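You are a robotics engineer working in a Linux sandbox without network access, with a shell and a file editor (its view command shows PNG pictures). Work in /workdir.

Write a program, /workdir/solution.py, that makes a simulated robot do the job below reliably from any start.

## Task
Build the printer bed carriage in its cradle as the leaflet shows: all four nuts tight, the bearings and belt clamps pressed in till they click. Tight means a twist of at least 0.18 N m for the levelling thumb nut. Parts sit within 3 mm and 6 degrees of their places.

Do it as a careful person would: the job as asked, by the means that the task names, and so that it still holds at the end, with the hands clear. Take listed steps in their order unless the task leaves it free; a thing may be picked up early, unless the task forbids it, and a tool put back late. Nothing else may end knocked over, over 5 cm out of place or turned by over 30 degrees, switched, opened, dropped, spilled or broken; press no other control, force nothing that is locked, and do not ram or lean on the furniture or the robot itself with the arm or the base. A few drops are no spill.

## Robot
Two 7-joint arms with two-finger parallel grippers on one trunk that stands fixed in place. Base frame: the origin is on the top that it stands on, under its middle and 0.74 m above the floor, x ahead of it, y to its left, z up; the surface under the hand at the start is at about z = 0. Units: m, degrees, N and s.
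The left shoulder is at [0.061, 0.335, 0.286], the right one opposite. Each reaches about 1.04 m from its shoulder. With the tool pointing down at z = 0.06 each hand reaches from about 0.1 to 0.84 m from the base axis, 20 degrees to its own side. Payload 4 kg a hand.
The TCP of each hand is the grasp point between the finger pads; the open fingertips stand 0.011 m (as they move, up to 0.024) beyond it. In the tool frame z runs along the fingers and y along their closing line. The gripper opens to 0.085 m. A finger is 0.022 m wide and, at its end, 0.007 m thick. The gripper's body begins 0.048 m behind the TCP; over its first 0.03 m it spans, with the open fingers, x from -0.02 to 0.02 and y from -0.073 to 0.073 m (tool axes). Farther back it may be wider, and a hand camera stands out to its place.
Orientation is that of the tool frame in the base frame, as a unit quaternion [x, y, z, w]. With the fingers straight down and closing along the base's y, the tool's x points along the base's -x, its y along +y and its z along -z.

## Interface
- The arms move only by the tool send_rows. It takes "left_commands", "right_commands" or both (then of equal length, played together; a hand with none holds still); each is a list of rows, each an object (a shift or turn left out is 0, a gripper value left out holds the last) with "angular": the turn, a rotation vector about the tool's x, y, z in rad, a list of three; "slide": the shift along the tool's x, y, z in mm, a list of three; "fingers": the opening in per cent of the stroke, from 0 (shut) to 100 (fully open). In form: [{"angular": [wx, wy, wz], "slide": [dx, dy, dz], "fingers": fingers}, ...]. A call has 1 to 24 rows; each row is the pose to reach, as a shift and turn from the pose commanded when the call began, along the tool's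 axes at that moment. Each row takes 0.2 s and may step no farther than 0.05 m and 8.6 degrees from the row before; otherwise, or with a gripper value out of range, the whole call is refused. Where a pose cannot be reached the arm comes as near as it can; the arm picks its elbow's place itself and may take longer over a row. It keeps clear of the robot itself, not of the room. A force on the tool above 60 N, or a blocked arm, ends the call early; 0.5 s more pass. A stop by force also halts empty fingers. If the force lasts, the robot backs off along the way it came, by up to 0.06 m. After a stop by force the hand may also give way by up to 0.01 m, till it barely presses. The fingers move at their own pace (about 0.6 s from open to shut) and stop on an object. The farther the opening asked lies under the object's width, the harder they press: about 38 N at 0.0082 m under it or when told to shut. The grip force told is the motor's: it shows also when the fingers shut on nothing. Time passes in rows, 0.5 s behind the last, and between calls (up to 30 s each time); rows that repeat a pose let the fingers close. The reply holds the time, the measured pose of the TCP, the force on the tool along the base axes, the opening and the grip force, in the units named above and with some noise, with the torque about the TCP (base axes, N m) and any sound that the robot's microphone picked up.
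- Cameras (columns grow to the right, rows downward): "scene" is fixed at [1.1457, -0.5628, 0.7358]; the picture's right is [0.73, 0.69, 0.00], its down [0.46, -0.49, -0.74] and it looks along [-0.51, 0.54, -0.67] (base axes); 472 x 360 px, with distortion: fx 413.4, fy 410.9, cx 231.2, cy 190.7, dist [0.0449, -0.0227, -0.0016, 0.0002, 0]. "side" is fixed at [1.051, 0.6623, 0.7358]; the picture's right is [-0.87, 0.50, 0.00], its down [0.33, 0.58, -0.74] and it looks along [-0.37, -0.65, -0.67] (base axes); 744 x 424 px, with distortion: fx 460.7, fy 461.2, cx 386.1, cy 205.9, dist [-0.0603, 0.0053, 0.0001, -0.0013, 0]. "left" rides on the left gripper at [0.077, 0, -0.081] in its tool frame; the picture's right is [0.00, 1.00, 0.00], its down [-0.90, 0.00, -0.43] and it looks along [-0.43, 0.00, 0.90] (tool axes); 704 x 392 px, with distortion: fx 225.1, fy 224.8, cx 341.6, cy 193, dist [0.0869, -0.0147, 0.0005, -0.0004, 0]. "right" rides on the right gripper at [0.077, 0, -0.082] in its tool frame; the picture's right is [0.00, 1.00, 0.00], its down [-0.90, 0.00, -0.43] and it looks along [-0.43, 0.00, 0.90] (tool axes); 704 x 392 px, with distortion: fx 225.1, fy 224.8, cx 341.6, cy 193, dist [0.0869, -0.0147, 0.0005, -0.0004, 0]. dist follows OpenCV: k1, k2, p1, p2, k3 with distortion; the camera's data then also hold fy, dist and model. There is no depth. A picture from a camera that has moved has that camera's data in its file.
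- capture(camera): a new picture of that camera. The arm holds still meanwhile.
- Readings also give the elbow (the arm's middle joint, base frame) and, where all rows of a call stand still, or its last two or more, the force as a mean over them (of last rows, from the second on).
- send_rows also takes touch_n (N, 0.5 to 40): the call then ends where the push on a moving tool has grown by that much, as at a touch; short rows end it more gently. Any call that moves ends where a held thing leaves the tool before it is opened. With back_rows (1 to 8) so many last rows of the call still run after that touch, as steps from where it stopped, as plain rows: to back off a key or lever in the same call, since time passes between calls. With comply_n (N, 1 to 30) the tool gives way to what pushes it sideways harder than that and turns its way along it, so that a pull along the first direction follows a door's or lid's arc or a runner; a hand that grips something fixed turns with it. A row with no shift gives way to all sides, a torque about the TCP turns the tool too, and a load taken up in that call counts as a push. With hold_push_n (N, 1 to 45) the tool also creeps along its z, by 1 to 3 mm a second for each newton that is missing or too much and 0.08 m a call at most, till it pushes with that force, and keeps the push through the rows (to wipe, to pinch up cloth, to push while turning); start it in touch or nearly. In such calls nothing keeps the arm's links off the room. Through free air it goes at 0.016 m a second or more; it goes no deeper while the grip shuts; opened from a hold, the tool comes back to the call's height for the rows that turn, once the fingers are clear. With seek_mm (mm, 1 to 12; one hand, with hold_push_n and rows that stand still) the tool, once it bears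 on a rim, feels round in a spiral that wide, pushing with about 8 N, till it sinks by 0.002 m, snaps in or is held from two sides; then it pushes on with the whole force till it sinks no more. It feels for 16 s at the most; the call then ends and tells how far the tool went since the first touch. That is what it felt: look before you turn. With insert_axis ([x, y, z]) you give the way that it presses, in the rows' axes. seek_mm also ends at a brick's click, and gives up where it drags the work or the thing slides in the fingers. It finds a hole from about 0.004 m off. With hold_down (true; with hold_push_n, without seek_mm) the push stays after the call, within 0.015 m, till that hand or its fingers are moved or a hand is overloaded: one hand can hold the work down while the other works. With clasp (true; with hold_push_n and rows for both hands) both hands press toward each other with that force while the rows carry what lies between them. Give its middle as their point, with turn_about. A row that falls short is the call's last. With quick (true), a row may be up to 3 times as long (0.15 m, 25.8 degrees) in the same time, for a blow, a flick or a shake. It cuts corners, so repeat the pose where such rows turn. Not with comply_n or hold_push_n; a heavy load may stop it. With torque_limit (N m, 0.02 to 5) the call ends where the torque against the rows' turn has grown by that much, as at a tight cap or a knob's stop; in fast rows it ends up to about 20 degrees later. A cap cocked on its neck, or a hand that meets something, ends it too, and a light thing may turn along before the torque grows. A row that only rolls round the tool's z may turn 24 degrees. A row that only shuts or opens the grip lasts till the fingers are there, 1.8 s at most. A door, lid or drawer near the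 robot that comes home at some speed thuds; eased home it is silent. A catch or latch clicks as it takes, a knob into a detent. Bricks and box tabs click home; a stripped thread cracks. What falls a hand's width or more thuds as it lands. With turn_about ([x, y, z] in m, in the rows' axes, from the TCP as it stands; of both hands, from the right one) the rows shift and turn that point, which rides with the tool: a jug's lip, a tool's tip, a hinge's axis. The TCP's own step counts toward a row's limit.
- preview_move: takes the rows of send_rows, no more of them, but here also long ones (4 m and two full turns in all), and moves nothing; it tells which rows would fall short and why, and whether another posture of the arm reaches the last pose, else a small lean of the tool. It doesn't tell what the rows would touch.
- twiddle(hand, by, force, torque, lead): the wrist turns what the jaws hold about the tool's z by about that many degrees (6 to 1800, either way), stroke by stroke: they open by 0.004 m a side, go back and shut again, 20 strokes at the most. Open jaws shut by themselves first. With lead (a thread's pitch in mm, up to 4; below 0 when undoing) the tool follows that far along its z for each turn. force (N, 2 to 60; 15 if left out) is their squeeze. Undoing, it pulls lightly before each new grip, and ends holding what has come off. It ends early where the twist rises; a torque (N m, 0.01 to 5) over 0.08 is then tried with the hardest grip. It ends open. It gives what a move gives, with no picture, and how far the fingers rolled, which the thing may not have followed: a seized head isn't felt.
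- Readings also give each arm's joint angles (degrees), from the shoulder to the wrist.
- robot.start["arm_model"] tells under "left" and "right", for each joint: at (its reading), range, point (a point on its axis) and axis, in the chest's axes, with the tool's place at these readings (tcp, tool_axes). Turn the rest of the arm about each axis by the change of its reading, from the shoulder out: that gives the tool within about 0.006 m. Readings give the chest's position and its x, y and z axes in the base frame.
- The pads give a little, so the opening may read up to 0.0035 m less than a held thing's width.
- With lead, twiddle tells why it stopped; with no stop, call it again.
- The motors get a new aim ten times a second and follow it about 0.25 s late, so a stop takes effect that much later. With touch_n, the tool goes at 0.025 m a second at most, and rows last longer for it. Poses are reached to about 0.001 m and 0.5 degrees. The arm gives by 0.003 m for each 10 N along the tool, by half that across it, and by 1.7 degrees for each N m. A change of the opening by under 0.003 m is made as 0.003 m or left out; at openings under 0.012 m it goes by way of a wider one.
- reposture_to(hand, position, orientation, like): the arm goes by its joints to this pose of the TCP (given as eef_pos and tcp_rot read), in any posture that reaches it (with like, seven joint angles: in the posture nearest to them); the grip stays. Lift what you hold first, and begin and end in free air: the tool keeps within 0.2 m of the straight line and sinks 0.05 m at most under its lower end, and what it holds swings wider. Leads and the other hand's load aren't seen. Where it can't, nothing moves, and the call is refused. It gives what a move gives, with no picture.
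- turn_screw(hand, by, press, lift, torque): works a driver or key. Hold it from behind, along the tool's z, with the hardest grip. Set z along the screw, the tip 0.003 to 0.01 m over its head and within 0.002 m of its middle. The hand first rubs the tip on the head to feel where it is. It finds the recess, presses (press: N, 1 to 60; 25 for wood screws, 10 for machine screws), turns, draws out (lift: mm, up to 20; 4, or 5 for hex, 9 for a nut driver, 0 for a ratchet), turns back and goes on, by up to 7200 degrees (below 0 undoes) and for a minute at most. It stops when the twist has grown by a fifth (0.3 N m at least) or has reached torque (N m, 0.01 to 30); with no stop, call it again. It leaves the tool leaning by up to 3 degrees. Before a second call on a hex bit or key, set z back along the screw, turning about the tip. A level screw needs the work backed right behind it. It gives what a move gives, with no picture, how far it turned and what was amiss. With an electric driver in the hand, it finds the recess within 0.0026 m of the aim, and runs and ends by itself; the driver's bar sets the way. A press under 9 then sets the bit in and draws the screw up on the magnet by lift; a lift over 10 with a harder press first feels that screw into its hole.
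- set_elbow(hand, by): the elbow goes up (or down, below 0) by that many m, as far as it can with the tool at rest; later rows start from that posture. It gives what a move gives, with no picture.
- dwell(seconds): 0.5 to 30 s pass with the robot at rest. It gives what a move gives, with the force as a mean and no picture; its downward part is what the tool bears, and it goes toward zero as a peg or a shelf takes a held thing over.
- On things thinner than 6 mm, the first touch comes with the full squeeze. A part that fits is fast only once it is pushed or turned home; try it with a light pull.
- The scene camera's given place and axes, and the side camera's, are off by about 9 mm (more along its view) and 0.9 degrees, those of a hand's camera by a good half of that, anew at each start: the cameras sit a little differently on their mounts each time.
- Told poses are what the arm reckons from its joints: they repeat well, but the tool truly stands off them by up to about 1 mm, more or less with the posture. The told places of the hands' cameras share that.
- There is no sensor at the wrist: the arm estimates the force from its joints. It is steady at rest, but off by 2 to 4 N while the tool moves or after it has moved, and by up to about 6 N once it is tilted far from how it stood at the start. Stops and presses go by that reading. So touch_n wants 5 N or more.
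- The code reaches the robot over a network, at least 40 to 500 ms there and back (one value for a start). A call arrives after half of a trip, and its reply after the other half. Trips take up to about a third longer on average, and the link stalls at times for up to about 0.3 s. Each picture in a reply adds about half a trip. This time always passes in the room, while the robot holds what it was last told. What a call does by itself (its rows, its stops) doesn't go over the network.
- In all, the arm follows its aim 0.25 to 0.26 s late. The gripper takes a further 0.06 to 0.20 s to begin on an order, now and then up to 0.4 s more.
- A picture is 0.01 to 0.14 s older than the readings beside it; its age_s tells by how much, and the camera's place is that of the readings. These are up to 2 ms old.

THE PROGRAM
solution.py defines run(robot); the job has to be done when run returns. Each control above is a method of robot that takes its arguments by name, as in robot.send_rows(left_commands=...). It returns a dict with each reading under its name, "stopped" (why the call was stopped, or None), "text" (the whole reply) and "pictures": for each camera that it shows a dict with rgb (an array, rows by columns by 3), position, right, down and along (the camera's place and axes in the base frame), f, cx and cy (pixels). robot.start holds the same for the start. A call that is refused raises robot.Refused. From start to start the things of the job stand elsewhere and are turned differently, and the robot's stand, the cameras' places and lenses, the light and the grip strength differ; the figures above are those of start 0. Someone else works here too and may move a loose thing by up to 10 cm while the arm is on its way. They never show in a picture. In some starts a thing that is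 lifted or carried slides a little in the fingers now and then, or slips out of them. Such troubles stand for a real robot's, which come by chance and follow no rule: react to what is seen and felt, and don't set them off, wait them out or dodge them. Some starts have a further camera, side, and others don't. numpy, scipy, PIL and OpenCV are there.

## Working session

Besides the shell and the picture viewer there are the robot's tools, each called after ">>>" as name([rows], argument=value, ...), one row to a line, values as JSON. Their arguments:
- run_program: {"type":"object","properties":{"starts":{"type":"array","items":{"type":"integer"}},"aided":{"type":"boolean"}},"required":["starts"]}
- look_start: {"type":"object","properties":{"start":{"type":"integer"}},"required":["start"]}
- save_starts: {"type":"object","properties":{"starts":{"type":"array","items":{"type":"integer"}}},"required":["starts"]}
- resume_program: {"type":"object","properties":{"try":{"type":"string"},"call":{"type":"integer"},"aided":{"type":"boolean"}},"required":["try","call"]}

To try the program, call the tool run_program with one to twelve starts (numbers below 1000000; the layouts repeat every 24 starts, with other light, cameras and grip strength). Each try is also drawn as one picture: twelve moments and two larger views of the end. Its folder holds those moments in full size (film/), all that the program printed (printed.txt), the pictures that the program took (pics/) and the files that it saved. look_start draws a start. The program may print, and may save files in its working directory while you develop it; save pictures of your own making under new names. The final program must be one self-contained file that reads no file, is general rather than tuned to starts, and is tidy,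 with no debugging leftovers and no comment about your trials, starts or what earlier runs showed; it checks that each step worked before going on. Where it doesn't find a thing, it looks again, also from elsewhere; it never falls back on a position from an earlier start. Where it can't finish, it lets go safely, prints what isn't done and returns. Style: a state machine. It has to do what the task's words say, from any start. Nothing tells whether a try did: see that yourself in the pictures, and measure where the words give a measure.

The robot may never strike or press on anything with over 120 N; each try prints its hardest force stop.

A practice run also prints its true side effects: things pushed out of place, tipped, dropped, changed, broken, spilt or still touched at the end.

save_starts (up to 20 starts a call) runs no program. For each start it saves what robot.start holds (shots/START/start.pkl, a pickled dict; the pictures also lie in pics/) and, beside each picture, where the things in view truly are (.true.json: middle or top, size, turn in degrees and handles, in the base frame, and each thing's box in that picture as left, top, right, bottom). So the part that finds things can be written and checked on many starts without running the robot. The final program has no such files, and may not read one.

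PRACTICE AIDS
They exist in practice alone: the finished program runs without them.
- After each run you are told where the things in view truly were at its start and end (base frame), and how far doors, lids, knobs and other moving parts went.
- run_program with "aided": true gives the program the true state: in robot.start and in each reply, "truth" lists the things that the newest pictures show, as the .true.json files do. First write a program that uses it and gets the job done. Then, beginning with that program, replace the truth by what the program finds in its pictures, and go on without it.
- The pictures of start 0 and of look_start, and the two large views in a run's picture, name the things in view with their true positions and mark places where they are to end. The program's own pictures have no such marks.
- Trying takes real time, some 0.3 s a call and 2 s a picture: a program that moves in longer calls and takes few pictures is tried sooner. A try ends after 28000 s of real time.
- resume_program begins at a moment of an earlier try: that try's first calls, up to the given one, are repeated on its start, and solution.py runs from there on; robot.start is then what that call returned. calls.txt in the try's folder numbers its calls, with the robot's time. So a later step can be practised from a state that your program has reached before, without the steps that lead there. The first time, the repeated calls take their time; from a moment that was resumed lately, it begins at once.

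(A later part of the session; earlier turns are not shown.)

```bash
cd /workdir && cat src/ee_find.py src/f_arm.py src/g_station.py
```

```text
# ---------------------------------------------------------------- finding things

# How far a pose may be off, in millimetres and degrees along and about level axes.
ON_THE_BENCH = np.array([4, 4, 0.01, 0.01, 0.01, 8])
PERCHED = np.array([4, 4, 4, 8, 8, 8])


class Part:
    def __init__(self, kind, place):
        self.kind, self.pose = kind, place
        self.perched = False
        self.fitted = False

    @property
    def middle(self):
        return carry(self.pose, middle_of(self.kind.bulk))

    @property
    def solids(self):
        return placed(self.pose, self.kind.bulk)


def middle_of(solids):
    corners = np.vstack(solids)
    return (corners.min(0) + corners.max(0)) / 2


def colour_gains(views, cradle):
    """The gains that take a camera's colour cast out of its pictures."""
    casts = []
    for solids, neutral in SWATCHES:
        seen = np.median(np.vstack([view.rgb[view.paint(placed(cradle, solids)) & view.clear()] for view in views]), 0)
        casts.append(np.log(seen / seen[1] / neutral))
    return np.exp(-np.mean(casts, 0))


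def find_cradle(views, near=None):
    if near is None:
        chart, yaws = Chart((0.3, 0.0), np.array([0.8, 1.2]), 0.005, MAT_TOP), np.arange(0, 180, 6) * DEG
    else:
        chart, yaws = Chart(near[:2, 3], 0.2, 0.002, MAT_TOP), yaw_of(near) + np.arange(-12, 13) * DEG
    place, score = match(chart, chart.overlay(views, green), MAT[0].solids, [BOARD], yaws)
    if score < 0.45:
        raise Trouble("the cradle is not in sight")
    return place


def find_leaflet(views, bench):
    chart = Chart(carry(bench, (-0.3, 0, 0)), np.array([0.16, 0.6]), 0.002, 0.0)
    place, score = match(chart, chart.overlay(views, pale), [block(-14, 0, -210, 210, 0, 0)],
                         [block(0, 14, -210, 210, 0, 0), block(-14, 14, -300, 300, 0, 0)],
                         yaw_of(bench) + np.arange(-20, 21) * DEG)
    return place if score > 0.5 else None


def work_chart(bench):
    return Chart(carry(bench, middle_of([WORKPLACE])), np.ptp(WORKPLACE, axis=0)[:2] / 2 + 0.04, 0.003, 0.004)


def best_views(views, point, count):
    """The nearest views that have a point well inside the picture."""
    showing = [view for view in views if view.inside(view.project(point), 12)]
    return sorted(showing, key=lambda view: norm(view.eye - point))[:count]


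def find_flat(kind, views, chart, screens):
    """The pose of a large flat part, or None."""
    layer = kind.layers[0]
    reach = np.abs(np.vstack(layer.solids)).max(0) / MM + 12
    guess, score = match(chart, chart.overlay(views, layer.colour, screens), layer.solids,
                         [block(-reach[0], reach[0], -reach[1], reach[1], 0, 0)], np.arange(0, 180, 3) * DEG)
    if score < 0.35:
        return None
    found = fit(best_views(views, guess[:3, 3], 3), kind.layers, guess, guess, ON_THE_BENCH, screens=screens)
    return found.pose if found.support > 0.4 else None


def spots(kind, view, clear, floor):
    """The pixels in the middle of the spots that have the colour and the size of a small part."""
    layer = kind.layers[0]
    _, _, stats, pixels = cv2.connectedComponentsWithStats(((view.map(layer.colour) > 0.5) & clear).astype(np.uint8))
    for area, pixel in zip(stats[1:, cv2.CC_STAT_AREA], pixels[1:]):
        point = view.meet(pixel, 0.01)
        if area > 20 and floor(point) is not None:
            if 0.35 < area / max(view.paint(placed(shift(*point[:2]) @ kind.rests[0], layer.solids)).sum(), 1) < 2.8:
                yield point, pixel


def find_small(kind, views, screens, floor):
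    """The poses of the small parts of a kind with their scores, the likeliest first.

    `floor` tells the height of what lies at a point, or None where no part is looked for.
    """
    layer, middle = kind.layers[0], np.vstack(kind.layers[0].solids).mean(0)
    clear = {view: view.clear(screens) for view in views}

    def likeness(place, near):
        scores = [resemblance(view, layer, place, clear[view]) for view in near]
        return np.mean([score for score in scores if score is not None] or [0.0])

    sightings = [(view, point, pixel) for view in views for point, pixel in spots(kind, view, clear[view], floor)]
    found = []
    for view, point, pixel in sorted(sightings, key=lambda sighting: norm(sighting[0].eye - sighting[1])):
        if any(score > 0.75 and norm((carry(place, middle) - point)[:2]) < 0.016 for score, place in found):
            continue
        near = [view, *best_views([other for other in views if other is not view and other.shows(point, clear[other])],
                                  point, 2)]
        guesses = []
        for rest, yaw in product(kind.rests, np.arange(0, 360, 15) * DEG):
            turned = shift(z=floor(point)) @ spin(Z, yaw) @ rest
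            centre = carry(turned, middle)
            guesses.append(pose(view.meet(pixel, centre[2]) - centre) @ turned)
        guesses.sort(key=lambda guess: -likeness(guess, near[:2]))
        if likeness(guesses[0], near[:2]) > 0.3:
            fits = [fit(near, kind.layers, guess, pose(carry(guess, middle)), ON_THE_BENCH, (4, 3, 2), screens).pose
                    for guess in guesses[:6]]
            found.append(max(((likeness(place, near), place) for place in fits), key=lambda pair: pair[0]))
    distinct = []
    for score, place in sorted(found, key=lambda pair: -pair[0]):
        if score > 0.45 and all(norm(carry(place, middle) - carry(other, middle)) > 0.014 for _, other in distinct):
            distinct.append((score, place))
    return distinct
# ---------------------------------------------------------------- moving an arm

class Arm:
    """Commands and readings of one arm; `aim` is the pose that the tool was last told to hold."""

    def __init__(self, station, hand):
        self.station, self.hand = station, hand
        start = station.robot.start
        self.kinematics = Kinematics(start["arm_model"][hand], start)
        self.mount = inverse(self.tool) @ View(start["pictures"][hand]).pose
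        self.aim = self.tool
        self.gains = np.ones(3)
        self.cradle = None
        self.load = np.zeros((0, 4))
        outward = np.sign(self.kinematics.shoulder[1]) * 35 * DEG
        self.parking = shift(*self.kinematics.shoulder[:2]) @ spin(Z, outward) @ shift(0.4, 0, 0.33) @ pointing(0, 0)

    def reading(self, name):
        return np.array(self.station.readings[f"{self.hand}_{name}"], float)

    @property
    def tool(self):
        return pose(self.reading("eef_pos"), Rotation.from_quat(self.reading("tcp_rot")).as_rotvec())

    @property
    def joints(self):
        return np.radians(self.reading("joint angles"))

    @property
    def opening(self):
        return float(np.clip(self.reading("width"), 0, STROKE))

    def balls(self, joints, hand):
        links, tool = self.kinematics.link_balls(joints)
        return np.vstack([links, moved_balls(tool, hand)])

    def hand_and_load(self):
        return np.vstack([hand_balls(self.opening), self.load])

    def capture(self):
        """A picture whose pose is reckoned from the tool's, so that both are off in the same way."""
        self.rest()
        return self.view_of(self.station.robot.capture(camera=self.hand)["pictures"][self.hand])

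    def view_of(self, picture):
        view = View(picture, self.gains)
        view.tool = self.tool
        view.mount(self.mount)
        view.screens = placed(view.tool, finger_solids(self.opening))
        return view

    def send(self, poses, fingers=None, **options):
        """One call through these poses; gives the reason for a stop, if any."""
        rows = []
        back = inverse(self.aim)
        for target, opening in zip(poses, np.broadcast_to(fingers, len(poses))):
            step = back @ target
            rows.append({"slide": (step[:3, 3] / MM).tolist(), "angular": turn_of(step).tolist()})
            if opening is not None:
                rows[-1]["fingers"] = float(np.clip(100 * opening / STROKE, 0, 100))
        stopped = self.station.call("send_rows", **{f"{self.hand}_commands": rows}, **options)["stopped"]
        lost = stopped or {"hold_push_n", "comply_n"} & set(options) or not self.near(poses[-1], 0.015)
        self.aim = self.tool if lost else poses[-1]
        return stopped

    def follow(self, path, stride=0.035, **options):
        """Goes through the poses of a path, in rows that are short enough; gives the reason for a stop."""
        rows = [self.aim]
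        for target in path:
            first, step = rows[-1], inverse(rows[-1]) @ target
            count = int(max(norm(step[:3, 3]) / stride, norm(turn_of(step)) / (7.5 * DEG))) + 1
            rows += [between(first, target, (k + 1) / count) for k in range(count)]
        for index in range(1, len(rows), 24):
            stopped = self.send(rows[index:index + 24], **options)
            if stopped or not self.near(rows[index:index + 24][-1], 0.015):
                return stopped or "it fell short"
        return None

    def near(self, target, distance, angle=np.pi):
        step = inverse(self.tool) @ target
        return norm(step[:3, 3]) <= distance and norm(turn_of(step)) <= angle

    def go(self, *path, stride=0.035):
        """Follows a path through free air, where the readings tell how well the aim is known."""
        stopped = self.follow(path, stride)
        arrived = not stopped and self.near(path[-1], 0.006, 3 * DEG)
        self.aim = between(self.aim, self.tool, 0.35 if self.near(self.aim, 0.0015) else 1.0)
        if not arrived:
            raise Trouble(f"the {self.hand} arm did not arrive: {stopped or 'it fell short'}")

    def settle(self, target):
        """Takes the tool exactly over a place. The joints stick in small steps, so each new try is from higher up."""
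        self.go(target, stride=0.01)
        for _ in range(4):
            if apart(self.tool, target) < 0.35 * MM and self.near(target, MM, 0.2 * DEG):
                break
            self.go(raised(target, 0.003), target)

    def set_fingers(self, opening):
        self.send([self.aim], fingers=opening)

    def rest(self, seconds=0.5):
        self.station.call("dwell", seconds=seconds)

    def fits(self, target, obstacles, hand, margin):
        """Whether the arm can stand with its tool at this pose."""
        joints, strain = self.kinematics.solve(target)
        return (np.isfinite(strain[0]) and obstacles.clearance(moved_balls(target, hand)) >= margin
                and obstacles.clearance(self.kinematics.link_balls(joints[0])[0]) >= margin)

    def lifted(self, tool, hand, height):
        """A pose over this one with all of the hand above a height, drawn in or out where reach asks for it."""
        rise = max(height - (carry(tool, hand[:, :3])[:, 2] - hand[:, 3]).min(), 0.0)
        inward = np.append(self.kinematics.shoulder[:2] - tool[:2, 3], 0)
        for pull in sorted(np.arange(-0.1, 0.21, 0.01), key=abs):
            target = pose(rise * Z + pull * inward / norm(inward)) @ tool
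            if np.isfinite(self.kinematics.solve(target)[1][0]):
                return target
        return None

    def route(self, target, obstacles):
        """A clear path to a pose: up, over by way of the joints, and down."""
        hand, here = self.hand_and_load(), self.tool
        least = min(obstacles.clearance(moved_balls(end, hand)) for end in (here, target))
        for height, bow in product((0.0, 0.07, 0.1, 0.14, 0.2, 0.3), (0.0, 0.12)):
            ends = [self.lifted(end, hand, height) for end in (here, target)]
            if any(end is None for end in ends):
                continue
            first, last = self.kinematics.solve(ends)[0]
            count = int(max(np.abs(last - first).max() / (5 * DEG), norm(ends[1][:3, 3] - ends[0][:3, 3]) / 0.02)) + 1
            over = [self.kinematics.forward(first + share * (last - first))[2] for share in np.arange(1, count) / count]
            over = [raised(step, bow * np.sin(np.pi * (k + 1) / count)) for k, step in enumerate(over)]
            ramps = [between(low, high, share) for low, high in zip((here, target), ends) for share in (0.3, 0.6, 1)]
            margin = 0.012 if height else min(0.012, least - MM)
            if (all(self.fits(step, obstacles, hand, max(margin, 0.004)) for step in over)
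                    and all(self.fits(step, obstacles, hand, min(0.004, least - MM)) for step in ramps)):
                return [ends[0], *over, ends[1], target]
        raise Trouble(f"the {self.hand} arm has no clear way")

    def travel(self, target, obstacles):
        self.go(*self.route(target, obstacles))
        if abs(self.joints[2]) > 12 * DEG and obstacles.clearance(moved_balls(target, self.hand_and_load())) > 0.012:
            self.take_posture(target)

    def take_posture(self, target):
        """Goes by the joints to the posture with the elbow up."""
        reply = self.station.call("reposture_to", hand=self.hand, position=target[:3, 3].tolist(),
                                  orientation=Rotation.from_matrix(target[:3, :3]).as_quat().tolist(),
                                  like=np.degrees(self.kinematics.solve(target)[0][0]).tolist())
        self.aim = self.tool if reply["stopped"] else target
        if reply["stopped"]:
            raise Trouble(f"the {self.hand} arm did not arrive: {reply['stopped']}")

    def sweep_clearance(self, target, obstacles):
        """The least gap on the way that take_posture would go."""
        first, last = self.joints, self.kinematics.solve(target)[0][0]
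        hand = self.hand_and_load()
        return min(obstacles.clearance(self.balls(first + share * (last - first), hand))
                   for share in np.linspace(0.05, 1, 20))


# ---------------------------------------------------------------- the workplace

class Station:
    """The robot at its bench, and what is known of the things on the bench."""

    def __init__(self, robot):
        self.robot = robot
        self.readings = dict(robot.start)
        self.arms = [Arm(self, hand) for hand in ("left", "right")]
        self.working = []
        self.cradle = self.bench = self.leaflet = None
        self.parts = []

    def call(self, name, **arguments):
        try:
            reply = getattr(self.robot, name)(**arguments)
        except self.robot.Refused as refusal:
            raise Trouble(f"{name} was refused: {refusal}") from refusal
        self.readings.update(reply)
        return reply

    def obstacles(self, arm, without=(), parked=False):
        """All that this arm has to keep off; with `parked`, the other arm is taken to be out of the way."""
        room = Obstacles()
        room.add(np.eye(4), TRUNK)
        if self.cradle is not None:
            room.add(self.cradle, [BOARD, *STOPS])
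            room.add(self.bench, SURROUNDINGS)
            room.add(*((self.bench, LEAFLET_ANYWHERE) if self.leaflet is None else (self.leaflet, LEAFLET)))
        for other in self.arms:
            room.add_balls(np.array([(*other.kinematics.shoulder[:2], z, 0.05) for z in np.arange(0, 0.21, 0.04)]))
            if other is not arm and not (parked and other in self.working):
                balls = other.balls(other.joints, other.hand_and_load())
                room.add_balls(balls[balls[:, 3] > 0] + (0, 0, 0, 0.02))
        for part in self.parts:
            if part not in without:
                room.add(part.pose, part.kind.bulk)
        return room

    def park(self, arm):
        if not arm.near(arm.parking, 0.02):
            arm.travel(arm.parking, self.obstacles(arm))

    def make_way(self, arm):
        for other in self.working:
            if other is not arm:
                self.park(other)

    def unfold(self, arm):
        """Takes an arm from whatever posture it is in to its parking place, with the elbow up."""
        if arm.tool[2, 3] < arm.parking[2, 3]:
            arm.follow([raised(arm.tool, arm.parking[2, 3] - arm.tool[2, 3])])
        if arm.sweep_clearance(arm.parking, self.obstacles(arm)) < 0.005:
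            raise Trouble(f"the {arm.hand} arm has no room to unfold")
        arm.take_posture(arm.parking)

    def look(self, arm, choices):
        """A picture from the best of some tool poses, given with their costs; None if the arm can reach none."""
        self.make_way(arm)
        room, hand = self.obstacles(arm), arm.hand_and_load()
        poses, costs = zip(*choices)
        costs = costs + arm.kinematics.solve(poses)[1]
        for index in np.argsort(costs)[:min(60, np.isfinite(costs).sum())]:
            if arm.fits(poses[index], room, hand, 0.02):
                arm.travel(poses[index], room)
                return arm.capture()
        return None

    def nearest_arm(self, point):
        return min(self.working, key=lambda arm: norm(arm.kinematics.shoulder[:2] - point[:2]))

    def look_down(self, point, distance, arm=None, heading=None):
        """A picture of a point from as nearly straight above as the arm can manage."""
        sight = CAMERA_LOOKS - 0.1 * CAMERA_DOWN
        choices = [(pose(point) @ pointing(turn, lean) @ pose(-distance * sight - CAMERA_AT),
                    3 * (lean - 22 * DEG) ** 2 + (0 if heading is None else 1 - np.cos(turn - heading)))
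                   for turn in np.arange(0, 360, 15) * DEG for lean in np.arange(-30, 61, 7.5) * DEG]
        return self.look(arm or self.nearest_arm(point), choices)

    def view_cradle(self, arm):
        """Pictures of the cradle with the hand rolled to several sides."""
        centre = self.cradle[:3, 3] + MAT_TOP * Z
        outward = centre[:2] - arm.kinematics.shoulder[:2]
        views = []
        for swing, roll, distance in ((0, -100, 0.11), (30, -30, 0.15), (0, 0, 0.08), (-30, 30, 0.15), (0, 100, 0.11)):
            heading = np.arctan2(outward[1], outward[0]) + swing * DEG
            views.append(self.look(arm, [
                (pose(centre) @ pointing(heading, lean) @ spin(Z, roll * DEG) @ shift(z=-distance), 2 * lean ** 2)
                for lean in np.arange(-40, 61, 5) * DEG]))
        return [view for view in views if view is not None]

    def view_bench(self, arm, points, distance):
        """Pictures of those points of the bench that lie on this arm's side."""
        points = [point for point in carry(self.bench, points) if self.nearest_arm(point) is arm]
        views = [self.look_down(point, distance, arm, yaw_of(self.bench)) for point in points]
        return [view for view in views if view is not None]

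    def calibrate(self, arm):
        """Finds how an arm's camera sits and tints; gives the pictures that this took."""
        near = self.view_cradle(arm)
        far = self.view_bench(arm, OVERVIEW, 0.33)
        if len(near) < 3:
            raise Trouble(f"the {arm.hand} arm cannot view the cradle")
        arm.mount, arm.cradle = calibrate(near + far, arm.mount, find_cradle(near, self.cradle))
        arm.gains = colour_gains(near, arm.cradle)
        for view in near + far:
            view.mount(arm.mount)
            view.balance(arm.gains)
        self.set_cradle(arm.cradle)
        return far + near[1::2]

    def set_cradle(self, cradle):
        self.cradle = cradle
        self.bench = max((cradle @ spin(Z, side * 90 * DEG) for side in (1, -1)), key=lambda frame: frame[0, 0])

    # ------------------------------------------------------------ keeping track of the parts

    def of_kind(self, kind):
        return [part for part in self.parts if part.kind is kind]

    def floor(self, point):
        """The height of what a loose part would lie on at a point; None outside the workplace."""
        if not covers(self.bench, [WORKPLACE], point):
            return None
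        beds = [bed.pose[2, 3] + BED_TOP * MM for bed in self.of_kind(BED) if covers(bed.pose, BED.bulk, point)]
        return max([MAT_TOP if covers(self.cradle, [BOARD], point) else 0.0, *beds])

    def screens(self, kind):
        """What may hide a part of this kind in a picture, or look like it."""
        solids = [*TRUNK, *(rod(*arm.kinematics.shoulder[:2] / MM, 0, 340, 50, 12) for arm in self.arms)]
        if self.leaflet is not None:
            solids += placed(self.leaflet, LEAFLET)
        if kind in (BEARING, REST):
            solids += placed(self.cradle, STOPS)
            solids += [solid for part in self.parts if part.kind in FLAT and part.kind is not kind
                       for solid in part.solids]
        return solids + [solid for part in self.of_kind(kind) if part.fitted for solid in part.solids]

    def search(self, kind, views):
        """The loose parts of a kind that these pictures show, the likeliest first."""
        if kind in FLAT:
            places = [find_flat(kind, views, work_chart(self.bench), self.screens(kind))]
        else:
            places = [place for _, place in find_small(kind, views, self.screens(kind), self.floor)]
        return [Part(kind, place) for place in places if place is not None]

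    def take_stock(self, views, kinds):
        """Lists the loose parts of these kinds anew."""
        for kind in kinds:
            fitted = [part for part in self.of_kind(kind) if part.fitted]
            found = self.search(kind, views)[:kind.count - len(fitted)] if len(fitted) < kind.count else []
            self.parts = [part for part in self.parts if part.kind is not kind] + fitted + found

    def measure(self, part, views, spread=ON_THE_BENCH):
        """Finds from close pictures where exactly a part is."""
        bottom = np.vstack(part.solids)[:, 2].min()
        around = [solid for other in self.parts if other is not part for solid in other.solids]
        screens = [solid for solid in around + placed(self.cradle, STOPS) if solid[:, 2].max() > bottom + 0.006]
        if part.kind in (SPRING, NUT) and tilt_of(part.pose) < 0.1:
            spread = spread * (1, 1, 1, 1, 1, 0.001)
        found = fit(views, part.kind.layers, part.pose, pose(part.middle), spread, (10, 6, 3, 2), screens)
        if found.support < 0.5:
            raise Trouble(f"the {part.kind.name} is not where it should be")
        part.pose = found.pose
        return found
```

```bash
cd /workdir && cat src/h_plan.py src/i_handle.py dev/build.py dev/hooks.py dev/x_base.py dev/x_first.py
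```

```text
# ---------------------------------------------------------------- planning how a part gets to its place

JAW_GAP = 0.004
Move = namedtuple("Move", "arm grasp start end goal cost")


def over(tool):
    """The pose from which the hand looks at a part before taking it."""
    return raised(tool, 0.022) @ shift(z=-0.025)


def free_spots(station, part):
    """Some well spread places on the bare bench where a part can be set down and taken anew."""
    grid = carry(station.bench, [(x, y, 0.01) for x in np.arange(-0.28, 0.11, 0.02)
                                 for y in np.arange(-0.42, 0.43, 0.02)])
    radius = norm(np.vstack(part.kind.bulk) - middle_of(part.kind.bulk)).max()
    room = station.obstacles(None, [part], parked=True)
    gaps = room.gaps(np.column_stack([grid, np.full(len(grid), radius)]))
    stretch = sum(np.abs(norm(grid[:, :2] - arm.kinematics.shoulder[:2]) - 0.48) for arm in station.working)
    spots = []
    for index in np.argsort(0.1 * stretch - np.minimum(gaps, 0.08)):
        if gaps[index] > 0.022 and all(norm(grid[index] - spot) > 0.11 for spot in spots):
            spots.append(grid[index])
    return [shift(*spot[:2]) for spot in spots[:6]]


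def plan_move(station, part, goals, final=None):
    """The first move of the cheapest chain of moves that takes a part to one of the goals.

    Between moves the part is set down on a free spot, in any way that it can lie. In the graph of the search,
    each place of the part is joined to each hold (an arm and a grasp) that works there. If a `final` hold is
    given, only that one may be used at the goals.
    """
    kind = part.kind
    stages = [spot @ spin(Z, yaw) @ rest for spot in free_spots(station, part) for rest in kind.rests
              for yaw in np.arange(0, 360, 20 if len(kind.symmetries) < 4 or tilt_of(rest) > 0.1 else 360) * DEG]
    places = np.array([part.pose, *goals, *stages])
    holds = list(product(station.working, kind.grasps))
    rooms = {arm: station.obstacles(arm, [part], parked=True) for arm in station.working}
    hands = [hand_balls(grasp.width + 2 * JAW_GAP) for _, grasp in holds]

    tools = places[:, None, None] @ np.array(kind.symmetries) @ np.array([grasp.tool for _, grasp in holds])[:, None]
    costs = np.full(tools.shape[:3], np.inf)
    for index, (arm, grasp) in enumerate(holds):
        heights = tools[:, index, :, 2] @ np.column_stack([hands[index][:, :3], np.ones(len(hands[index]))]).T
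        above = (heights - hands[index][:, 3]).min(-1) > 0.5 * MM
        if final is not None and not (arm is final.arm and grasp is final.grasp):
            above[1:1 + len(goals)] = False
        if above.any():
            strains = [arm.kinematics.solve(raised(tools[:, index][above], lift))[1] for lift in (0.0, 0.04)]
            costs[:, index][above] = 0.7 + grasp.cost + np.maximum(*strains)

    def works(place, hold, turn):
        arm, tool = holds[hold][0], tools[place, hold, turn]
        return all(arm.fits(step, rooms[arm], hands[hold], 0.5 * MM) for step in (tool, raised(tool, 0.012), over(tool)))

    checked = set()
    for _ in range(600):
        graph = np.zeros((len(places) + len(holds),) * 2)
        graph[:len(places), len(places):] = np.nan_to_num(costs.min(2), posinf=0)
        totals, before = dijkstra(graph, directed=False, indices=0, return_predecessors=True)
        goal = int(np.argmin(totals[1:1 + len(goals)]))
        if np.isinf(totals[1 + goal]):
            break
        chain = [1 + goal]
        while chain[0] != 0:
            chain.insert(0, before[chain[0]])
        links = [(min(pair), max(pair) - len(places)) for pair in zip(chain, chain[1:])]
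        links = [(*link, int(costs[link].argmin())) for link in links]
        for link in set(links) - checked:
            while np.isfinite(costs[link]) and not works(*link):
                costs[link] = np.inf
                link = (*link[:2], int(costs[link[:2]].argmin()))
            checked.add(link)
        if all(np.isfinite(costs[link]) for link in links):
            arm, grasp = holds[links[0][1]]
            return Move(arm, grasp, tools[links[0]], tools[links[1]], goal if len(links) == 2 else None,
                        totals[1 + goal])
    raise Trouble(f"no hand can take the {kind.name} to its place")


Swing = namedtuple("Swing", "arm grasp first span")


def plan_swing(station, place):
    """How a hand can turn a nut at this place: from its pose `first`, clockwise through `span`.

    Far studs are out of reach for an upright hand, so the hand leans and swings round the stud on a cone.
    """
    choices = []
    for arm, grasp in product(station.working, NUT.grasps):
        tools = np.array([place @ turn @ grasp.tool for turn in ANY_TURN])
        strains = np.maximum(*(arm.kinematics.solve(raised(tools, lift))[1] for lift in (0.0, 0.04)))
        for first, steps in product(range(len(tools)), (4, 6, 8)):
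            sweep = np.arange(first, first - steps - 1, -1)
            choices.append((strains[sweep].max() + 3 * grasp.cost + 5 / steps, arm, grasp, tools[sweep]))
    rooms = {arm: station.obstacles(arm, [nut for nut in station.of_kind(NUT) if apart(nut.pose, place) < 0.01],
                                    parked=True) for arm in station.working}
    for cost, arm, grasp, tools in sorted(choices, key=lambda choice: choice[0]):
        hand = hand_balls(grasp.width + 2 * JAW_GAP)
        if np.isfinite(cost) and all(arm.fits(tool, rooms[arm], hand, MM) for tool in (*tools, over(tools[0]))):
            return Swing(arm, grasp, tools[0] @ inverse(grasp.tool), (len(tools) - 1) * 15 * DEG)
    raise Trouble("no hand can turn a nut there")
# ---------------------------------------------------------------- handling parts

IN_THE_HAND = np.array([2, 0.5, 2, 1, 6, 1])


class Hold:
    """A part in a hand; `seat` is its pose in the tool frame."""

    def __init__(self, station, part, move):
        self.station, self.part, self.arm, self.grasp = station, part, move.arm, move.grasp
        self.seat = inverse(move.start) @ part.pose
        self.landing = move.end @ self.seat
        self.opening = move.grasp.width + 2 * JAW_GAP
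        self.seen = None

    def room(self):
        return self.station.obstacles(self.arm, [self.part])

    def tool_for(self, place):
        return place @ inverse(self.seat)

    def take(self):
        station, part, arm = self.station, self.part, self.arm
        station.make_way(arm)
        arm.set_fingers(self.opening)
        arm.travel(over(self.tool_for(part.pose)), station.obstacles(arm))
        expected = part.pose
        station.measure(part, [arm.capture()])
        if apart(part.pose, expected) > 0.008:
            raise Trouble(f"the {part.kind.name} has moved")
        tool = self.tool_for(part.pose)
        arm.settle(raised(tool, 0.012))
        if arm.follow([tool], stride=0.002, touch_n=6):
            raise Trouble(f"the fingers met something beside the {part.kind.name}")
        arm.set_fingers(0.0)
        if abs(arm.opening - self.grasp.width + 0.0015) > 0.003:
            raise Trouble(f"the fingers missed the {part.kind.name}")
        self.seat = pose((inverse(arm.tool) @ tool)[:3, 3] * (1, 0, 1)) @ self.seat
        self.seen = self.seat
        self.seen = self.sight(arm.capture()).pose
        if part.kind in FLAT:
            self.seat = self.seen
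        arm.load = moved_balls(self.seat, balls_of(part.kind.bulk))
        arm.go(raised(tool, 0.02), stride=0.006)

    def sight(self, view):
        """How the part sits in the hand, going by a picture."""
        found = fit([view], self.part.kind.layers, view.tool @ self.seen, view.tool, IN_THE_HAND, (8, 4, 2, 2))
        return found._replace(pose=inverse(view.tool) @ found.pose)

    def bring_over(self, height):
        """Takes the part over its landing place; gives a picture from there."""
        self.arm.travel(self.tool_for(raised(self.landing, height)), self.room())
        view = self.arm.capture()
        self.part.pose = view.tool @ self.seat
        return view

    def lower(self, place, start, beyond=0.002, force=6):
        """Lowers the part straight to a place till it bears; gives how far over that place it is then."""
        self.arm.settle(self.tool_for(raised(place, start)))
        self.arm.follow([self.tool_for(raised(place, -beyond))], stride=0.0015, touch_n=force)
        self.part.pose = self.arm.tool @ self.seat
        return self.part.pose[2, 3] - place[2, 3]

    def let_go(self):
        self.arm.set_fingers(self.opening)
        self.arm.load = np.zeros((0, 4))
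        tool = self.arm.aim
        self.arm.go(raised(tool, 0.012), over(tool), stride=0.008)
import sys,glob,base64,pickle
files=[a for a in sys.argv[1:] if a.endswith('.py')]; states=[a for a in sys.argv[1:] if a.endswith('.pkl')]
parts=[open(f).read().rstrip('\n')+'\n' for f in sorted(glob.glob('/workdir/src/*.py'))]+[open('/workdir/dev/'+f).read() for f in files]
for s in states:
    d=open(s,'rb').read(); parts.append('RESUME = %r\n'%base64.b64encode(d).decode()); print('resume at call',pickle.loads(d)[0])
src='\n\n'.join(parts)
compile(src,'solution.py','exec')
open('/workdir/solution.py','w').write(src); print(len(src.splitlines()),'lines')
# ---- development hooks
import pickle, time, traceback, base64, zlib, io
np.set_printoptions(precision=2, suppress=True, linewidth=200)
DEV = {'calls': 0, 'views': 0, 'station': None}
LOG = open('log.txt', 'w')
KINDS = {k.name: k for k in (*FLAT, *SMALL)}
def log(*a):
    st = DEV['station']
    print('[%d %.0fs]' % (DEV['calls'], st.readings.get('clock', 0) if st else 0), *a, file=LOG, flush=True)
def say(*a):
    log(*a); print(*a)
def show6(T):
    return '(%s | %s)' % (' '.join('%.1f' % v for v in T[:3, 3] * 1e3), ' '.join('%.1f' % v for v in turn_of(T) / DEG))
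def truth_of(st, name, near):
    ts = [t for t in st.readings.get('truth', []) if name in t['name']]
    if not ts: return None
    t = min(ts, key=lambda t: norm(np.array(t['centre'])[:2] - near[:2]))
    return t['centre'], t['yaw'], t['tilt']
_capture = Arm.capture
def _dev_capture(self):
    robot = self.station.robot
    self.rest()
    reply = robot.capture(camera=self.hand); DEV['calls'] += 1
    if 'truth' in reply: self.station.readings['truth'] = reply['truth']
    view = self.view_of(reply['pictures'][self.hand])
    DEV['views'] += 1
    view.number = DEV['views']
    ok, png = cv2.imencode('.png', reply['pictures'][self.hand]['rgb'])
    pickle.dump({**view.__dict__, 'rgb': png, 'maps': {}, 'hand': self.hand, 'opening': self.opening, 'joints': self.joints, 'gains': self.gains,
                 'truth': reply.get('truth'), 'state': freeze(self.station)}, open(f'view{view.number:03d}.pkl', 'wb'))
    log('view', view.number, self.hand)
    return view
Arm.capture = _dev_capture
_call = Station.call
def _dev_call(self, name, **a):
    DEV['station'] = self
    DEV['calls'] += 1
    r = _call(self, name, **a)
    hand = a.get('hand') or ('left' if 'left_commands' in a else 'right' if 'right_commands' in a else None)
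    arm = [x for x in self.arms if x.hand == hand]
    extra = {k: v for k, v in a.items() if k not in ('left_commands', 'right_commands', 'position', 'orientation', 'like', 'hand')}
    known = {k for k in r if k.startswith(('left_', 'right_', 'chest'))} | {'text', 'pictures', 'truth', 'clock', 'stopped'} | {k for k in r if 'allow a turn' in k}
    if name == 'dwell' and a['seconds'] == 0.5: return r
    log(name, hand, len(a.get(f'{hand}_commands', ())) or '', extra or '', *([np.round(arm[0].tool[:3, 3] * 1e3, 1), 'F', arm[0].reading('force'), 'T', arm[0].reading('torque'), 'w%.1f' % (arm[0].opening * 1e3), 'g%.0f' % arm[0].reading('grasp_force')] if arm else []),
        (r['stopped'] or '')[:110], {k: r[k] for k in r if k not in known} or '')
    return r
Station.call = _dev_call
_measure = Station.measure
def _dev_measure(self, part, views, *a, **k):
    before = part.pose
    try: r = _measure(self, part, views, *a, **k)
    except Trouble as e:
        log('measure failed', e); raise
    log('measure', part.kind.name, 'sup %.2f n %d' % (r.support, r.count), 'moved', show6(inverse(pose(before[:3, 3])) @ part.pose @ inverse(before) @ pose(before[:3, 3])), 'mid', part.middle * 1e3, 'yaw %.1f' % (yaw_of(part.pose) / DEG), 'truth', truth_of(self, part.kind.name, part.middle))
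    return r
Station.measure = _dev_measure
class _P(pickle.Pickler):
    def persistent_id(self, o):
        if isinstance(o, Kind): return ('kind', o.name)
        if DEV['station'] is not None and o is DEV['station'].robot: return ('robot', '')
        if isinstance(o, type) and globals().get(o.__name__) is o and o.__module__ == Station.__module__: return ('class', o.__name__)
        return None
def freeze(obj):
    st = DEV['station']
    if st is None: return None
    keep = st.readings; st.readings = {k: v for k, v in keep.items() if k not in ('pictures', 'text')}
    f = io.BytesIO()
    try: _P(f).dump(obj)
    finally: st.readings = keep
    return zlib.compress(f.getvalue())
def thaw(data, robot):
    class U(pickle.Unpickler):
        def persistent_load(self, p): return KINDS[p[1]] if p[0] == 'kind' else robot if p[0] == 'robot' else globals()[p[1]]
    return U(io.BytesIO(zlib.decompress(data))).load()
def checkpoint(name, obj):
    pickle.dump((DEV['calls'], freeze(obj)), open(f'state_{name}.pkl', 'wb')); log('CHECKPOINT', name, DEV['calls'])
def resumed(robot):
    if 'RESUME' not in globals(): return None
    DEV['calls'], data = pickle.loads(base64.b64decode(RESUME))
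    obj = thaw(data, robot)
    st = obj[0] if isinstance(obj, tuple) else getattr(obj, 'station', obj)
    for a in st.arms:
        if not hasattr(a, 'aim'): a.aim = a.tool
    DEV['station'] = st
    return obj
def startup(robot):
    st = Station(robot); DEV['station'] = st
    views = [View(p) for n, p in robot.start['pictures'].items() if n not in ('left', 'right')]
    views += [a.view_of(robot.start['pictures'][a.hand]) for a in st.arms]
    st.set_cradle(find_cradle(views))
    st.working = [a for a in st.arms if norm(a.kinematics.shoulder[:2] - st.cradle[:2, 3]) < 0.88]
    for a in st.working: st.unfold(a)
    views = [v for a in st.working for v in st.calibrate(a)]
    st.leaflet = find_leaflet(views, st.bench)
    st.take_stock(views, FLAT + SMALL)
    log([(p.kind.name, p.middle * 1e3) for p in st.parts])
    return st
def check_seat(h, view):
    f = h.sight(view); log('seat', h.part.kind.name, 'sup %.2f n %d' % (f.support, f.count), 'slip', show6(f.pose @ inverse(h.seen)), 'seen-seat', show6(h.seen @ inverse(h.seat)))
def deliver(st, part, goals, arms=None):
    for _ in range(5):
        move = plan_move(st, part, goals, arms)
        h = Hold(st, part, move); h.take()
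        if move.goal is not None: return h, move.goal
        check_seat(h, h.bring_over(0.02)); log('lowered', h.lower(h.landing, 0.006) * 1e3); h.let_go(); part.pose = h.landing
        st.measure(part, [h.arm.capture()])
def onto(st, h, base, height):
    local = inverse(base.pose) @ h.landing
    view = h.bring_over(height); check_seat(h, view)
    st.measure(base, [view])
    return base.pose @ local
def finish(st, h, place):
    if h.part.pose[2, 3] - place[2, 3] > 0.004:
        checkpoint('stuck', (st, h, place)); raise Trouble('stuck')
    h.let_go(); h.part.pose = place; h.part.fitted = True
    st.measure(h.part, [h.arm.capture()])
def run(robot):
    try: experiment(robot)
    except Exception:
        log(traceback.format_exc()); print(traceback.format_exc()[-600:])
def startup(robot):
    st = Station(robot); DEV['station'] = st
    views = [View(p) for n, p in robot.start['pictures'].items() if n not in ('left', 'right')]
    views += [a.view_of(robot.start['pictures'][a.hand]) for a in st.arms]
    st.set_cradle(find_cradle(views))
    st.working = [a for a in st.arms if norm(a.kinematics.shoulder[:2] - st.cradle[:2, 3]) < 0.88]
    for a in st.working: st.unfold(a)
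    views = [v for a in st.working for v in st.calibrate(a)]
    st.leaflet = find_leaflet(views, st.bench)
    st.take_stock(views, FLAT + SMALL)
    log([(p.kind.name, p.middle * 1e3) for p in st.parts])
    return st
def check_seat(h, view):
    f = h.sight(view); log('seat', h.part.kind.name, 'sup %.2f n %d' % (f.support, f.count), 'slip', show6(f.pose @ inverse(h.seen)), 'seen-seat', show6(h.seen @ inverse(h.seat)))
def deliver(st, part, goals, arms):
    for _ in range(5):
        move = plan_move(st, part, goals, arms)
        h = Hold(st, part, move); h.take()
        if move.goal is not None: return h, move.goal
        check_seat(h, h.bring_over(0.02)); log('lowered', h.lower(h.landing, 0.006) * 1e3); h.let_go(); part.pose = h.landing
        st.measure(part, [h.arm.capture()])
def onto(st, h, base, height):
    local = inverse(base.pose) @ h.landing
    view = h.bring_over(height); check_seat(h, view)
    st.measure(base, [view])
    return base.pose @ local
def finish(st, h, place):
    if h.part.pose[2, 3] - place[2, 3] > 0.004:
        checkpoint('stuck', (st, h, place)); raise Trouble('stuck')
    h.let_go(); h.part.pose = place; h.part.fitted = True
    st.measure(h.part, [h.arm.capture()])
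def run(robot):
    try:
        st = resumed(robot) or startup(robot); DEV['station'] = st
        checkpoint('start', st)
        bed, plate = st.of_kind(BED)[0], st.of_kind(PLATE)[0]
        if not bed.fitted:
            h, _ = deliver(st, bed, [raised(st.cradle, MAT_TOP)], st.working)
            place = h.arm.cradle @ inverse(st.cradle) @ h.landing
            check_seat(h, h.bring_over(0.025))
            say('bed', h.lower(place, 0.014) * 1e3); finish(st, h, place)
            checkpoint('bed', st)
        goals = [bed.pose @ shift(x * MM, y * MM, BED_TOP * MM) for x, y in STUDS]
        for p in st.of_kind(SPRING):
            if p.fitted: continue
            h, k = deliver(st, p, goals, st.working); goals.pop(k)
            place = onto(st, h, bed, 0.04)
            say('spring', h.lower(place, 0.033) * 1e3); finish(st, h, place)
        checkpoint('springs', st)
        if not plate.fitted:
            h, _ = deliver(st, plate, [raised(bed.pose, 0.024)], st.working)
            place = onto(st, h, bed, 0.018)
            checkpoint('plate_over', (st, h, place))
            say('plate', h.lower(place, 0.013) * 1e3); finish(st, h, place)
        checkpoint('plate', st)
    except Exception:
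        log(traceback.format_exc()); print(traceback.format_exc()[-600:])
```

```bash
cd /workdir && cat dev/x_nut3.py dev/x_press.py dev/sv.py dev/load.py dev/t_plan.py dev/truth.py dev/mkstate.py
```

```text
def probe(st):
    arm = st.arms[0]
    st.make_way(arm)
    for op in (0.0, 0.031, 0.075):
        arm.set_fingers(op)
        T = shift(0.60, 0.33, reach_of_fingers(op)) @ pointing(0, 0)
        arm.travel(raised(T, 0.03), st.obstacles(arm))
        arm.go(raised(T, 0.004))
        arm.follow([raised(T, -0.008)], stride=0.0006, touch_n=6)
        say('probe', op, 'tip z by model %.1f' % ((arm.tool[2, 3] - reach_of_fingers(op)) * 1e3), arm.reading('force'))
        arm.go(raised(T, 0.03))
def experiment(robot):
    st = resumed(robot)
    bed, plate = st.of_kind(BED)[0], st.of_kind(PLATE)[0]
    plate.pose = raised(plate.pose, -0.001)
    probe(st)
    for x, y in STUDS:
        seat = plate.pose @ shift(x * MM, y * MM, PLATE_TOP * MM)
        w = plan_swing(st, seat); arm = w.arm
        p = min([p for p in st.of_kind(NUT) if not p.fitted], key=lambda p: norm(p.middle - arm.kinematics.shoulder))
        h, _ = deliver(st, p, [raised(seat, 0.007)], w)
        h.landing = raised(w.first, 0.007); h.seat = pose(h.seat[:3, 3] - inverse(w.grasp.tool)[:3, 3]) @ inverse(w.grasp.tool)
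        place = onto(st, h, plate, 0.015)
        say('nut', h.lower(place, 0.004, beyond=0.008) * 1e3)
        top = place[2, 3] - 0.0025; low = seat[2, 3]
        n = int(np.ceil(w.span / (8.4 * DEG))); turned = 0; tz = []
        while turned < 7.3 * 2 * np.pi:
            z = max(top - 0.0008 * turned / (2 * np.pi), low)
            base = raised(place, z - place[2, 3])
            sweep = [h.tool_for(base @ spin(Z, -a)) for a in np.linspace(0, w.span, n + 1)]
            if turned:
                arm.send([arm.aim] + sweep[::-1][1:], fingers=h.opening)
                arm.send([arm.aim] + [raised(t, -0.0008) for t in sweep[1:]], fingers=0.0)
            else:
                arm.send([raised(t, -0.0008) for t in sweep[1:]])
            turned += w.span; tz.append(arm.reading('torque')[2])
            if len(tz) in (3, 10): arm.capture(); log('truth', truth_of(st, 'nut', place[:3, 3]), np.degrees(arm.joints))
        say(arm.hand, 'span', round(w.span / DEG), ' '.join('%.0f' % (t * 100) for t in tz), np.round(np.degrees(arm.joints)))
        h.let_go(); p.pose = raised(place, low - place[2, 3]); p.fitted = True
        st.measure(p, [arm.capture()], np.array([1, 1, 3, .01, .01, 1]))
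    checkpoint('nuts', st)
def press(st, h, place, upto):
    arm = h.arm
    T = arm.aim
    for k in range(upto):
        T = raised(T, -0.001)
        arm.send([T, T, T])
        keys = {k: v for k, v in st.readings.items() if 'sound' in k or 'heard' in k}
        log('PRESS', k + 1, 'height %.1f' % (((arm.tool @ h.seat)[2, 3] - place[2, 3]) * 1e3), 'F', arm.reading('force'), [l for l in st.readings['text'].split('\n') if not l.startswith(('left_', 'right_', 'chest', 'clock')) and 'allow a turn' not in l])
        if arm.reading('force')[2] > 34: break
    arm.go(raised(arm.tool, 0.0), stride=0.002) if False else None
def experiment(robot):
    st = resumed(robot)
    bed, plate = st.of_kind(BED)[0], st.of_kind(PLATE)[0]
    BEARING.grasps[:] = top_grasps(0, 15, -5)
    goals = [plate.pose @ shift(0, y * MM, 14.5 * MM) for y in (44, -44)]
    for p in st.of_kind(BEARING)[:1]:
        h, k = deliver(st, p, goals); goals.pop(k)
        place = onto(st, h, plate, 0.02)
        say('bearing', h.lower(place, 0.012) * 1e3)
        checkpoint('bearing_on', (st, h, place))
        press(st, h, place, 16)
        h.arm.capture(); log('truth', truth_of(st, 'linear', place[:3, 3]))
        h.arm.send([raised(h.arm.aim, 0.008)])
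        h.let_go(); p.pose = place; p.fitted = True
        h.arm.capture(); log('truth', truth_of(st, 'linear', place[:3, 3]), place[:3, 3])
    checkpoint('bearing', st)
    goals = [plate.pose @ shift(x * MM, 0, 4 * MM) for x in (23, -23)]
    for p in st.of_kind(CLAMP)[:1]:
        vs = [st.look_down(p.middle, 0.13, heading=a * DEG) for a in (-45, 45)]
        q = min(st.search(CLAMP, vs), key=lambda q: norm(q.middle - p.middle)); p.pose = q.pose
        log('clamp', p.middle, yaw_of(p.pose) / DEG, tilt_of(p.pose) / DEG, truth_of(st, 'clamp', p.middle))
        h, k = deliver(st, p, goals); goals.pop(k)
        place = onto(st, h, plate, 0.02)
        say('clamp', h.lower(place, 0.012) * 1e3)
        checkpoint('clamp_on', (st, h, place))
        press(st, h, place, 16)
        h.arm.capture(); log('truth', truth_of(st, 'clamp', place[:3, 3]))
        h.arm.set_fingers(h.opening)
        h.let_go(); p.pose = place; p.fitted = True
        h.arm.capture(); log('truth', truth_of(st, 'clamp', place[:3, 3]), place[:3, 3])
# sv.py run crop(x0,y0,x1,y1 or -) zoom cols n...
from load import *
run=sys.argv[1]; c=None if sys.argv[2]=='-' else list(map(int,sys.argv[2].split(',')))
ims=[]
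for n in sys.argv[5:]:
    im=loadview(run,int(n)).raw
    if c: im=im[c[1]:c[3],c[0]:c[2]]
    ims.append(np.ascontiguousarray(im))
show(ims,int(sys.argv[4]),float(sys.argv[3]))
import glob,pickle,sys,time
exec(''.join(open(f).read()+'\n' for f in sorted(glob.glob('/workdir/src/*.py'))))
from truth import truth
np.set_printoptions(precision=3,suppress=True,linewidth=200)
def loadview(run,n):
    v=View.__new__(View); v.__dict__.update(pickle.load(open(f'/workdir/runs/{run}/view{n:03d}.pkl','rb')))
    if v.rgb.ndim<3: v.raw=cv2.imdecode(v.rgb,1); v.rgb=v.raw; v.balance(v.gains); return v
    if 'raw' not in v.__dict__: v.raw=v.rgb
    v.rgb=v.raw.astype(np.float32); v.maps={}; return v
import zlib,io
def thaw(data):
    K={k.name:k for k in (*FLAT,*SMALL)}
    class U(pickle.Unpickler):
        def persistent_load(self,p): return K[p[1]] if p[0]=='kind' else None if p[0]=='robot' else globals()[p[1]]
    return U(io.BytesIO(zlib.decompress(data))).load()
def show6(T): return '(%s | %s)' % (' '.join('%.1f' % v for v in T[:3, 3] * 1e3), ' '.join('%.1f' % v for v in turn_of(T) / DEG))
def show(ims,cols=2,scale=1,out='/workdir/v/a.png'):
    ims=[np.asarray(i) for i in ims]
    ims=[(np.clip(i,0,1)*255).astype(np.uint8) if i.dtype!=np.uint8 else i for i in ims]
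    ims=[np.dstack([i]*3) if i.ndim==2 else i for i in ims]
    ims=[cv2.resize(i,None,fx=scale,fy=scale,interpolation=cv2.INTER_AREA if scale<1 else cv2.INTER_CUBIC) for i in ims]
    H=max(i.shape[0] for i in ims);W=max(i.shape[1] for i in ims)
    im=np.zeros((H*((len(ims)+cols-1)//cols),W*cols,3),np.uint8)
    for k,i in enumerate(ims): im[k//cols*H:k//cols*H+i.shape[0],k%cols*W:k%cols*W+i.shape[1]]=i
    cv2.imwrite(out,im[:,:,::-1])
SURVEYS={int(r.split('start')[1]):r.split('/')[-1] for r in sorted(glob.glob('/workdir/runs/00[78]_*'))}
def survey(s):
    info=pickle.load(open(f'/workdir/runs/{SURVEYS[s]}/info.pkl','rb'))
    for h,i in info.items():
        for k in('calib','survey'):
            i[k]=[loadview(SURVEYS[s],n) for n in i[k]]
            for v in i[k]: v.correct(i['correction'])
    return info

def oldview(run,name,hand):
    d=pickle.load(open(f'/workdir/runs/{run}/{name}.pkl','rb'))
    info=pickle.load(open('/workdir/runs/007_start0/info2.pkl','rb'))
    v=View(d['pic'],info[hand][0],np.array([1.08,1,.94])); v.raw=d['pic']['rgb']
    v.tool=pose(d['pos'],Rotation.from_matrix(d['rot']).as_rotvec()); v.screens=placed(v.tool,finger_solids(0.085)); return v
def draw(v,layers,place,screens=(),zoom=3,half=None,at=None):
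    im=cv2.resize(v.raw,None,fx=zoom,fy=zoom,interpolation=cv2.INTER_CUBIC); allp=[]
    for L,c in zip(layers,[(0,255,255),(255,0,255),(255,255,0)]):
        pts,_=outline(v,placed(place,L.solids),[*placed(place,L.screens),*v.screens,*screens])
        if not len(pts): continue
        px=v.project(pts); allp.append(px)
        for p in (px+0.5)*zoom-0.5: cv2.circle(im,(int(round(p[0]*16)),int(round(p[1]*16))),12,c,-1,cv2.LINE_AA,4)
    if half:
        c=v.project(place[:3,3]) if at is None else at
        if allp and at is None: a=np.vstack(allp); c=(a.min(0)+a.max(0))/2
        h=np.broadcast_to(half,2)
        x,y=np.clip(c,h,v.size-h).astype(int); im=im[(y-h[1])*zoom:(y+h[1])*zoom,(x-h[0])*zoom:(x+h[0])*zoom]
    return im
def survey2(s):
    """survey views with the joint calibration and colour gains"""
    import os
    info=survey(s); f=f'/workdir/runs/{SURVEYS[s]}/info2.pkl'
    if not os.path.exists(f): pickle.dump({h:calibrate(i['calib']+i['survey'],i['cradle']) for h,i in info.items()},open(f,'wb'))
    for h,(c,C) in pickle.load(open(f,'rb')).items():
        i=info[h]; i['correction'],i['cradle']=c,C
        for v in i['calib']+i['survey']: v.correct(c)
        i['gains']=colour_gains(i['calib'],C)
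        for v in i['calib']+i['survey']: v.balance(i['gains'])
    return info
from load import *
NAME={'heated bed':BED,'levelling spring':SPRING,'levelling thumb nut':NUT,'belt clamp':CLAMP,'carriage plate':PLATE,'bearing rest':REST,'linear bearing':BEARING}
cr=pickle.load(open('cradles.pkl','rb'))
def world(s):
    d=pickle.load(open(f'/workdir/shots/{s}/start.pkl','rb'))
    class R: start=d
    st=Station(R); st.set_cradle(shift(*cr[s][:2])@spin(Z,90*DEG))
    st.working=[a for a in st.arms if norm(a.kinematics.shoulder[:2]-st.cradle[:2,3])<0.88]
    for t in truth(s):
        if t['name']=='leaflet':
            a=np.radians(t['yaw']-90); st.leaflet=shift(*t['centre'][:2])@spin(Z,a)@shift(0.0965-0.005)
        elif t['name'] in NAME:
            k=NAME[t['name']]; P=spin(Z,t['yaw']*DEG)@k.rests[0]; c=carry(P,middle_of(k.bulk))
            st.parts.append(Part(k,shift(*(t['centre'][:2]-c[:2]),t['foot_top_z'][0] if k is BEARING else 0)@P))
    return st
def describe(m):
    a=m.arm; f=lambda T:'%d'%round(np.degrees(np.arctan2(T[2,0],-T[2,2])))
    return '%s%s w%d %s>%s %.1f'%(a.hand[0],'*' if m.goal is None else '',m.grasp.width*1e3,f(m.start),f(m.end),m.cost)
def do(st,part,goals,arms,o):
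    for _ in range(4):
        try: m=plan_move(st,part,goals,arms)
        except Trouble as e: o.append('FAIL'); part.pose=goals[0]; return 0
        o.append(describe(m)); part.pose=m.end@inverse(m.start)@part.pose
        if m.goal is not None: part.fitted=True; return m.goal
    o.append('LOOP'); return 0
if __name__=='__main__':
  for k in (BED,PLATE):
    room=Obstacles(); room.add(np.eye(4),k.bulk); room.add_balls(np.array([[9,9,9,0.]]))
    print(k.name,[round(room.clearance(moved_balls(g.tool,hand_balls(g.width+2*JAW_GAP)))*1e3,1) for g in k.grasps])
  for s in (map(int,sys.argv[1:]) if sys.argv[1:] else range(24)):
    st=world(s); o=[]; t0=time.time()
    for b in st.of_kind(BEARING):
        if covers(st.cradle,[BOARD],b.middle,0.02):
            o.append('OUT'); do(st,b,[sp@spin(Z,y)@BEARING.rests[0] for sp in free_spots(st,b) for y in (0,1.57)],st.working,o)
    B=raised(st.cradle,MAT_TOP); o.append('BED'); do(st,st.of_kind(BED)[0],[B],st.working,o)
    o.append('SPR'); goals=[B@shift(x*MM,y*MM,BED_TOP*MM) for x,y in STUDS]
    for p in st.of_kind(SPRING): goals.pop(do(st,p,goals,st.working,o))
    P=raised(B,0.024); o.append('PLA'); do(st,st.of_kind(PLATE)[0],[P],st.working,o)
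    o.append('NUT'); goals=[B@shift(x*MM,y*MM,STUD_TOP*MM) for x,y in STUDS]
    for g in sorted(goals,key=lambda g:g[1,3]):
        arm=st.nearest_arm(g[:3,3]); p=min([p for p in st.of_kind(NUT) if not p.fitted],key=lambda p:norm(p.middle-arm.kinematics.shoulder))
        do(st,p,[g],[arm],o); p.pose=raised(g,-0.006); p.fitted=True
    o.append('BEA'); goals=[P@shift(0,y*MM,14.5*MM) for y in(44,-44)]
    for p in st.of_kind(BEARING): goals.pop(do(st,p,goals,st.working,o))
    o.append('CLA'); goals=[P@shift(x*MM,0,4*MM) for x in(23,-23)]
    for p in st.of_kind(CLAMP): goals.pop(do(st,p,goals,st.working,o))
    print(s,' | '.join(o),'%.0fs'%(time.time()-t0),flush=True)
import json,glob
def truth(s):
    T={}
    for f in glob.glob(f'/workdir/shots/{s}/pics/*.true.json'):
        for t in json.load(open(f))['things']:
            T[(t['name'],tuple(t['centre']))]=t
    return [T[k] for k in sorted(T)]
if __name__=='__main__':
    import pickle
    for s in range(24):
        d=pickle.load(open(f'/workdir/shots/{s}/start.pkl','rb'))
        print('==',s,{c:(p['rgb'].shape[:2],p['f']) for c,p in d['pictures'].items()},d['left_eef_pos'],d['right_eef_pos'],d['chest position'])
        if s<5:
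          for t in truth(s): print('  ',t['name'],t['centre'],t['size'],t['yaw'],t['tilt'],t['foot_top_z'],{k:v for k,v in t.items() if k not in('name','centre','size','yaw','tilt','foot_top_z','box')})
# mkstate.py run view call -> /tmp/state.pkl
import pickle,sys
d=pickle.load(open(f'/workdir/runs/{sys.argv[1]}/view{int(sys.argv[2]):03d}.pkl','rb'))
pickle.dump((int(sys.argv[3]),d['state']),open('/tmp/state.pkl','wb'))
```

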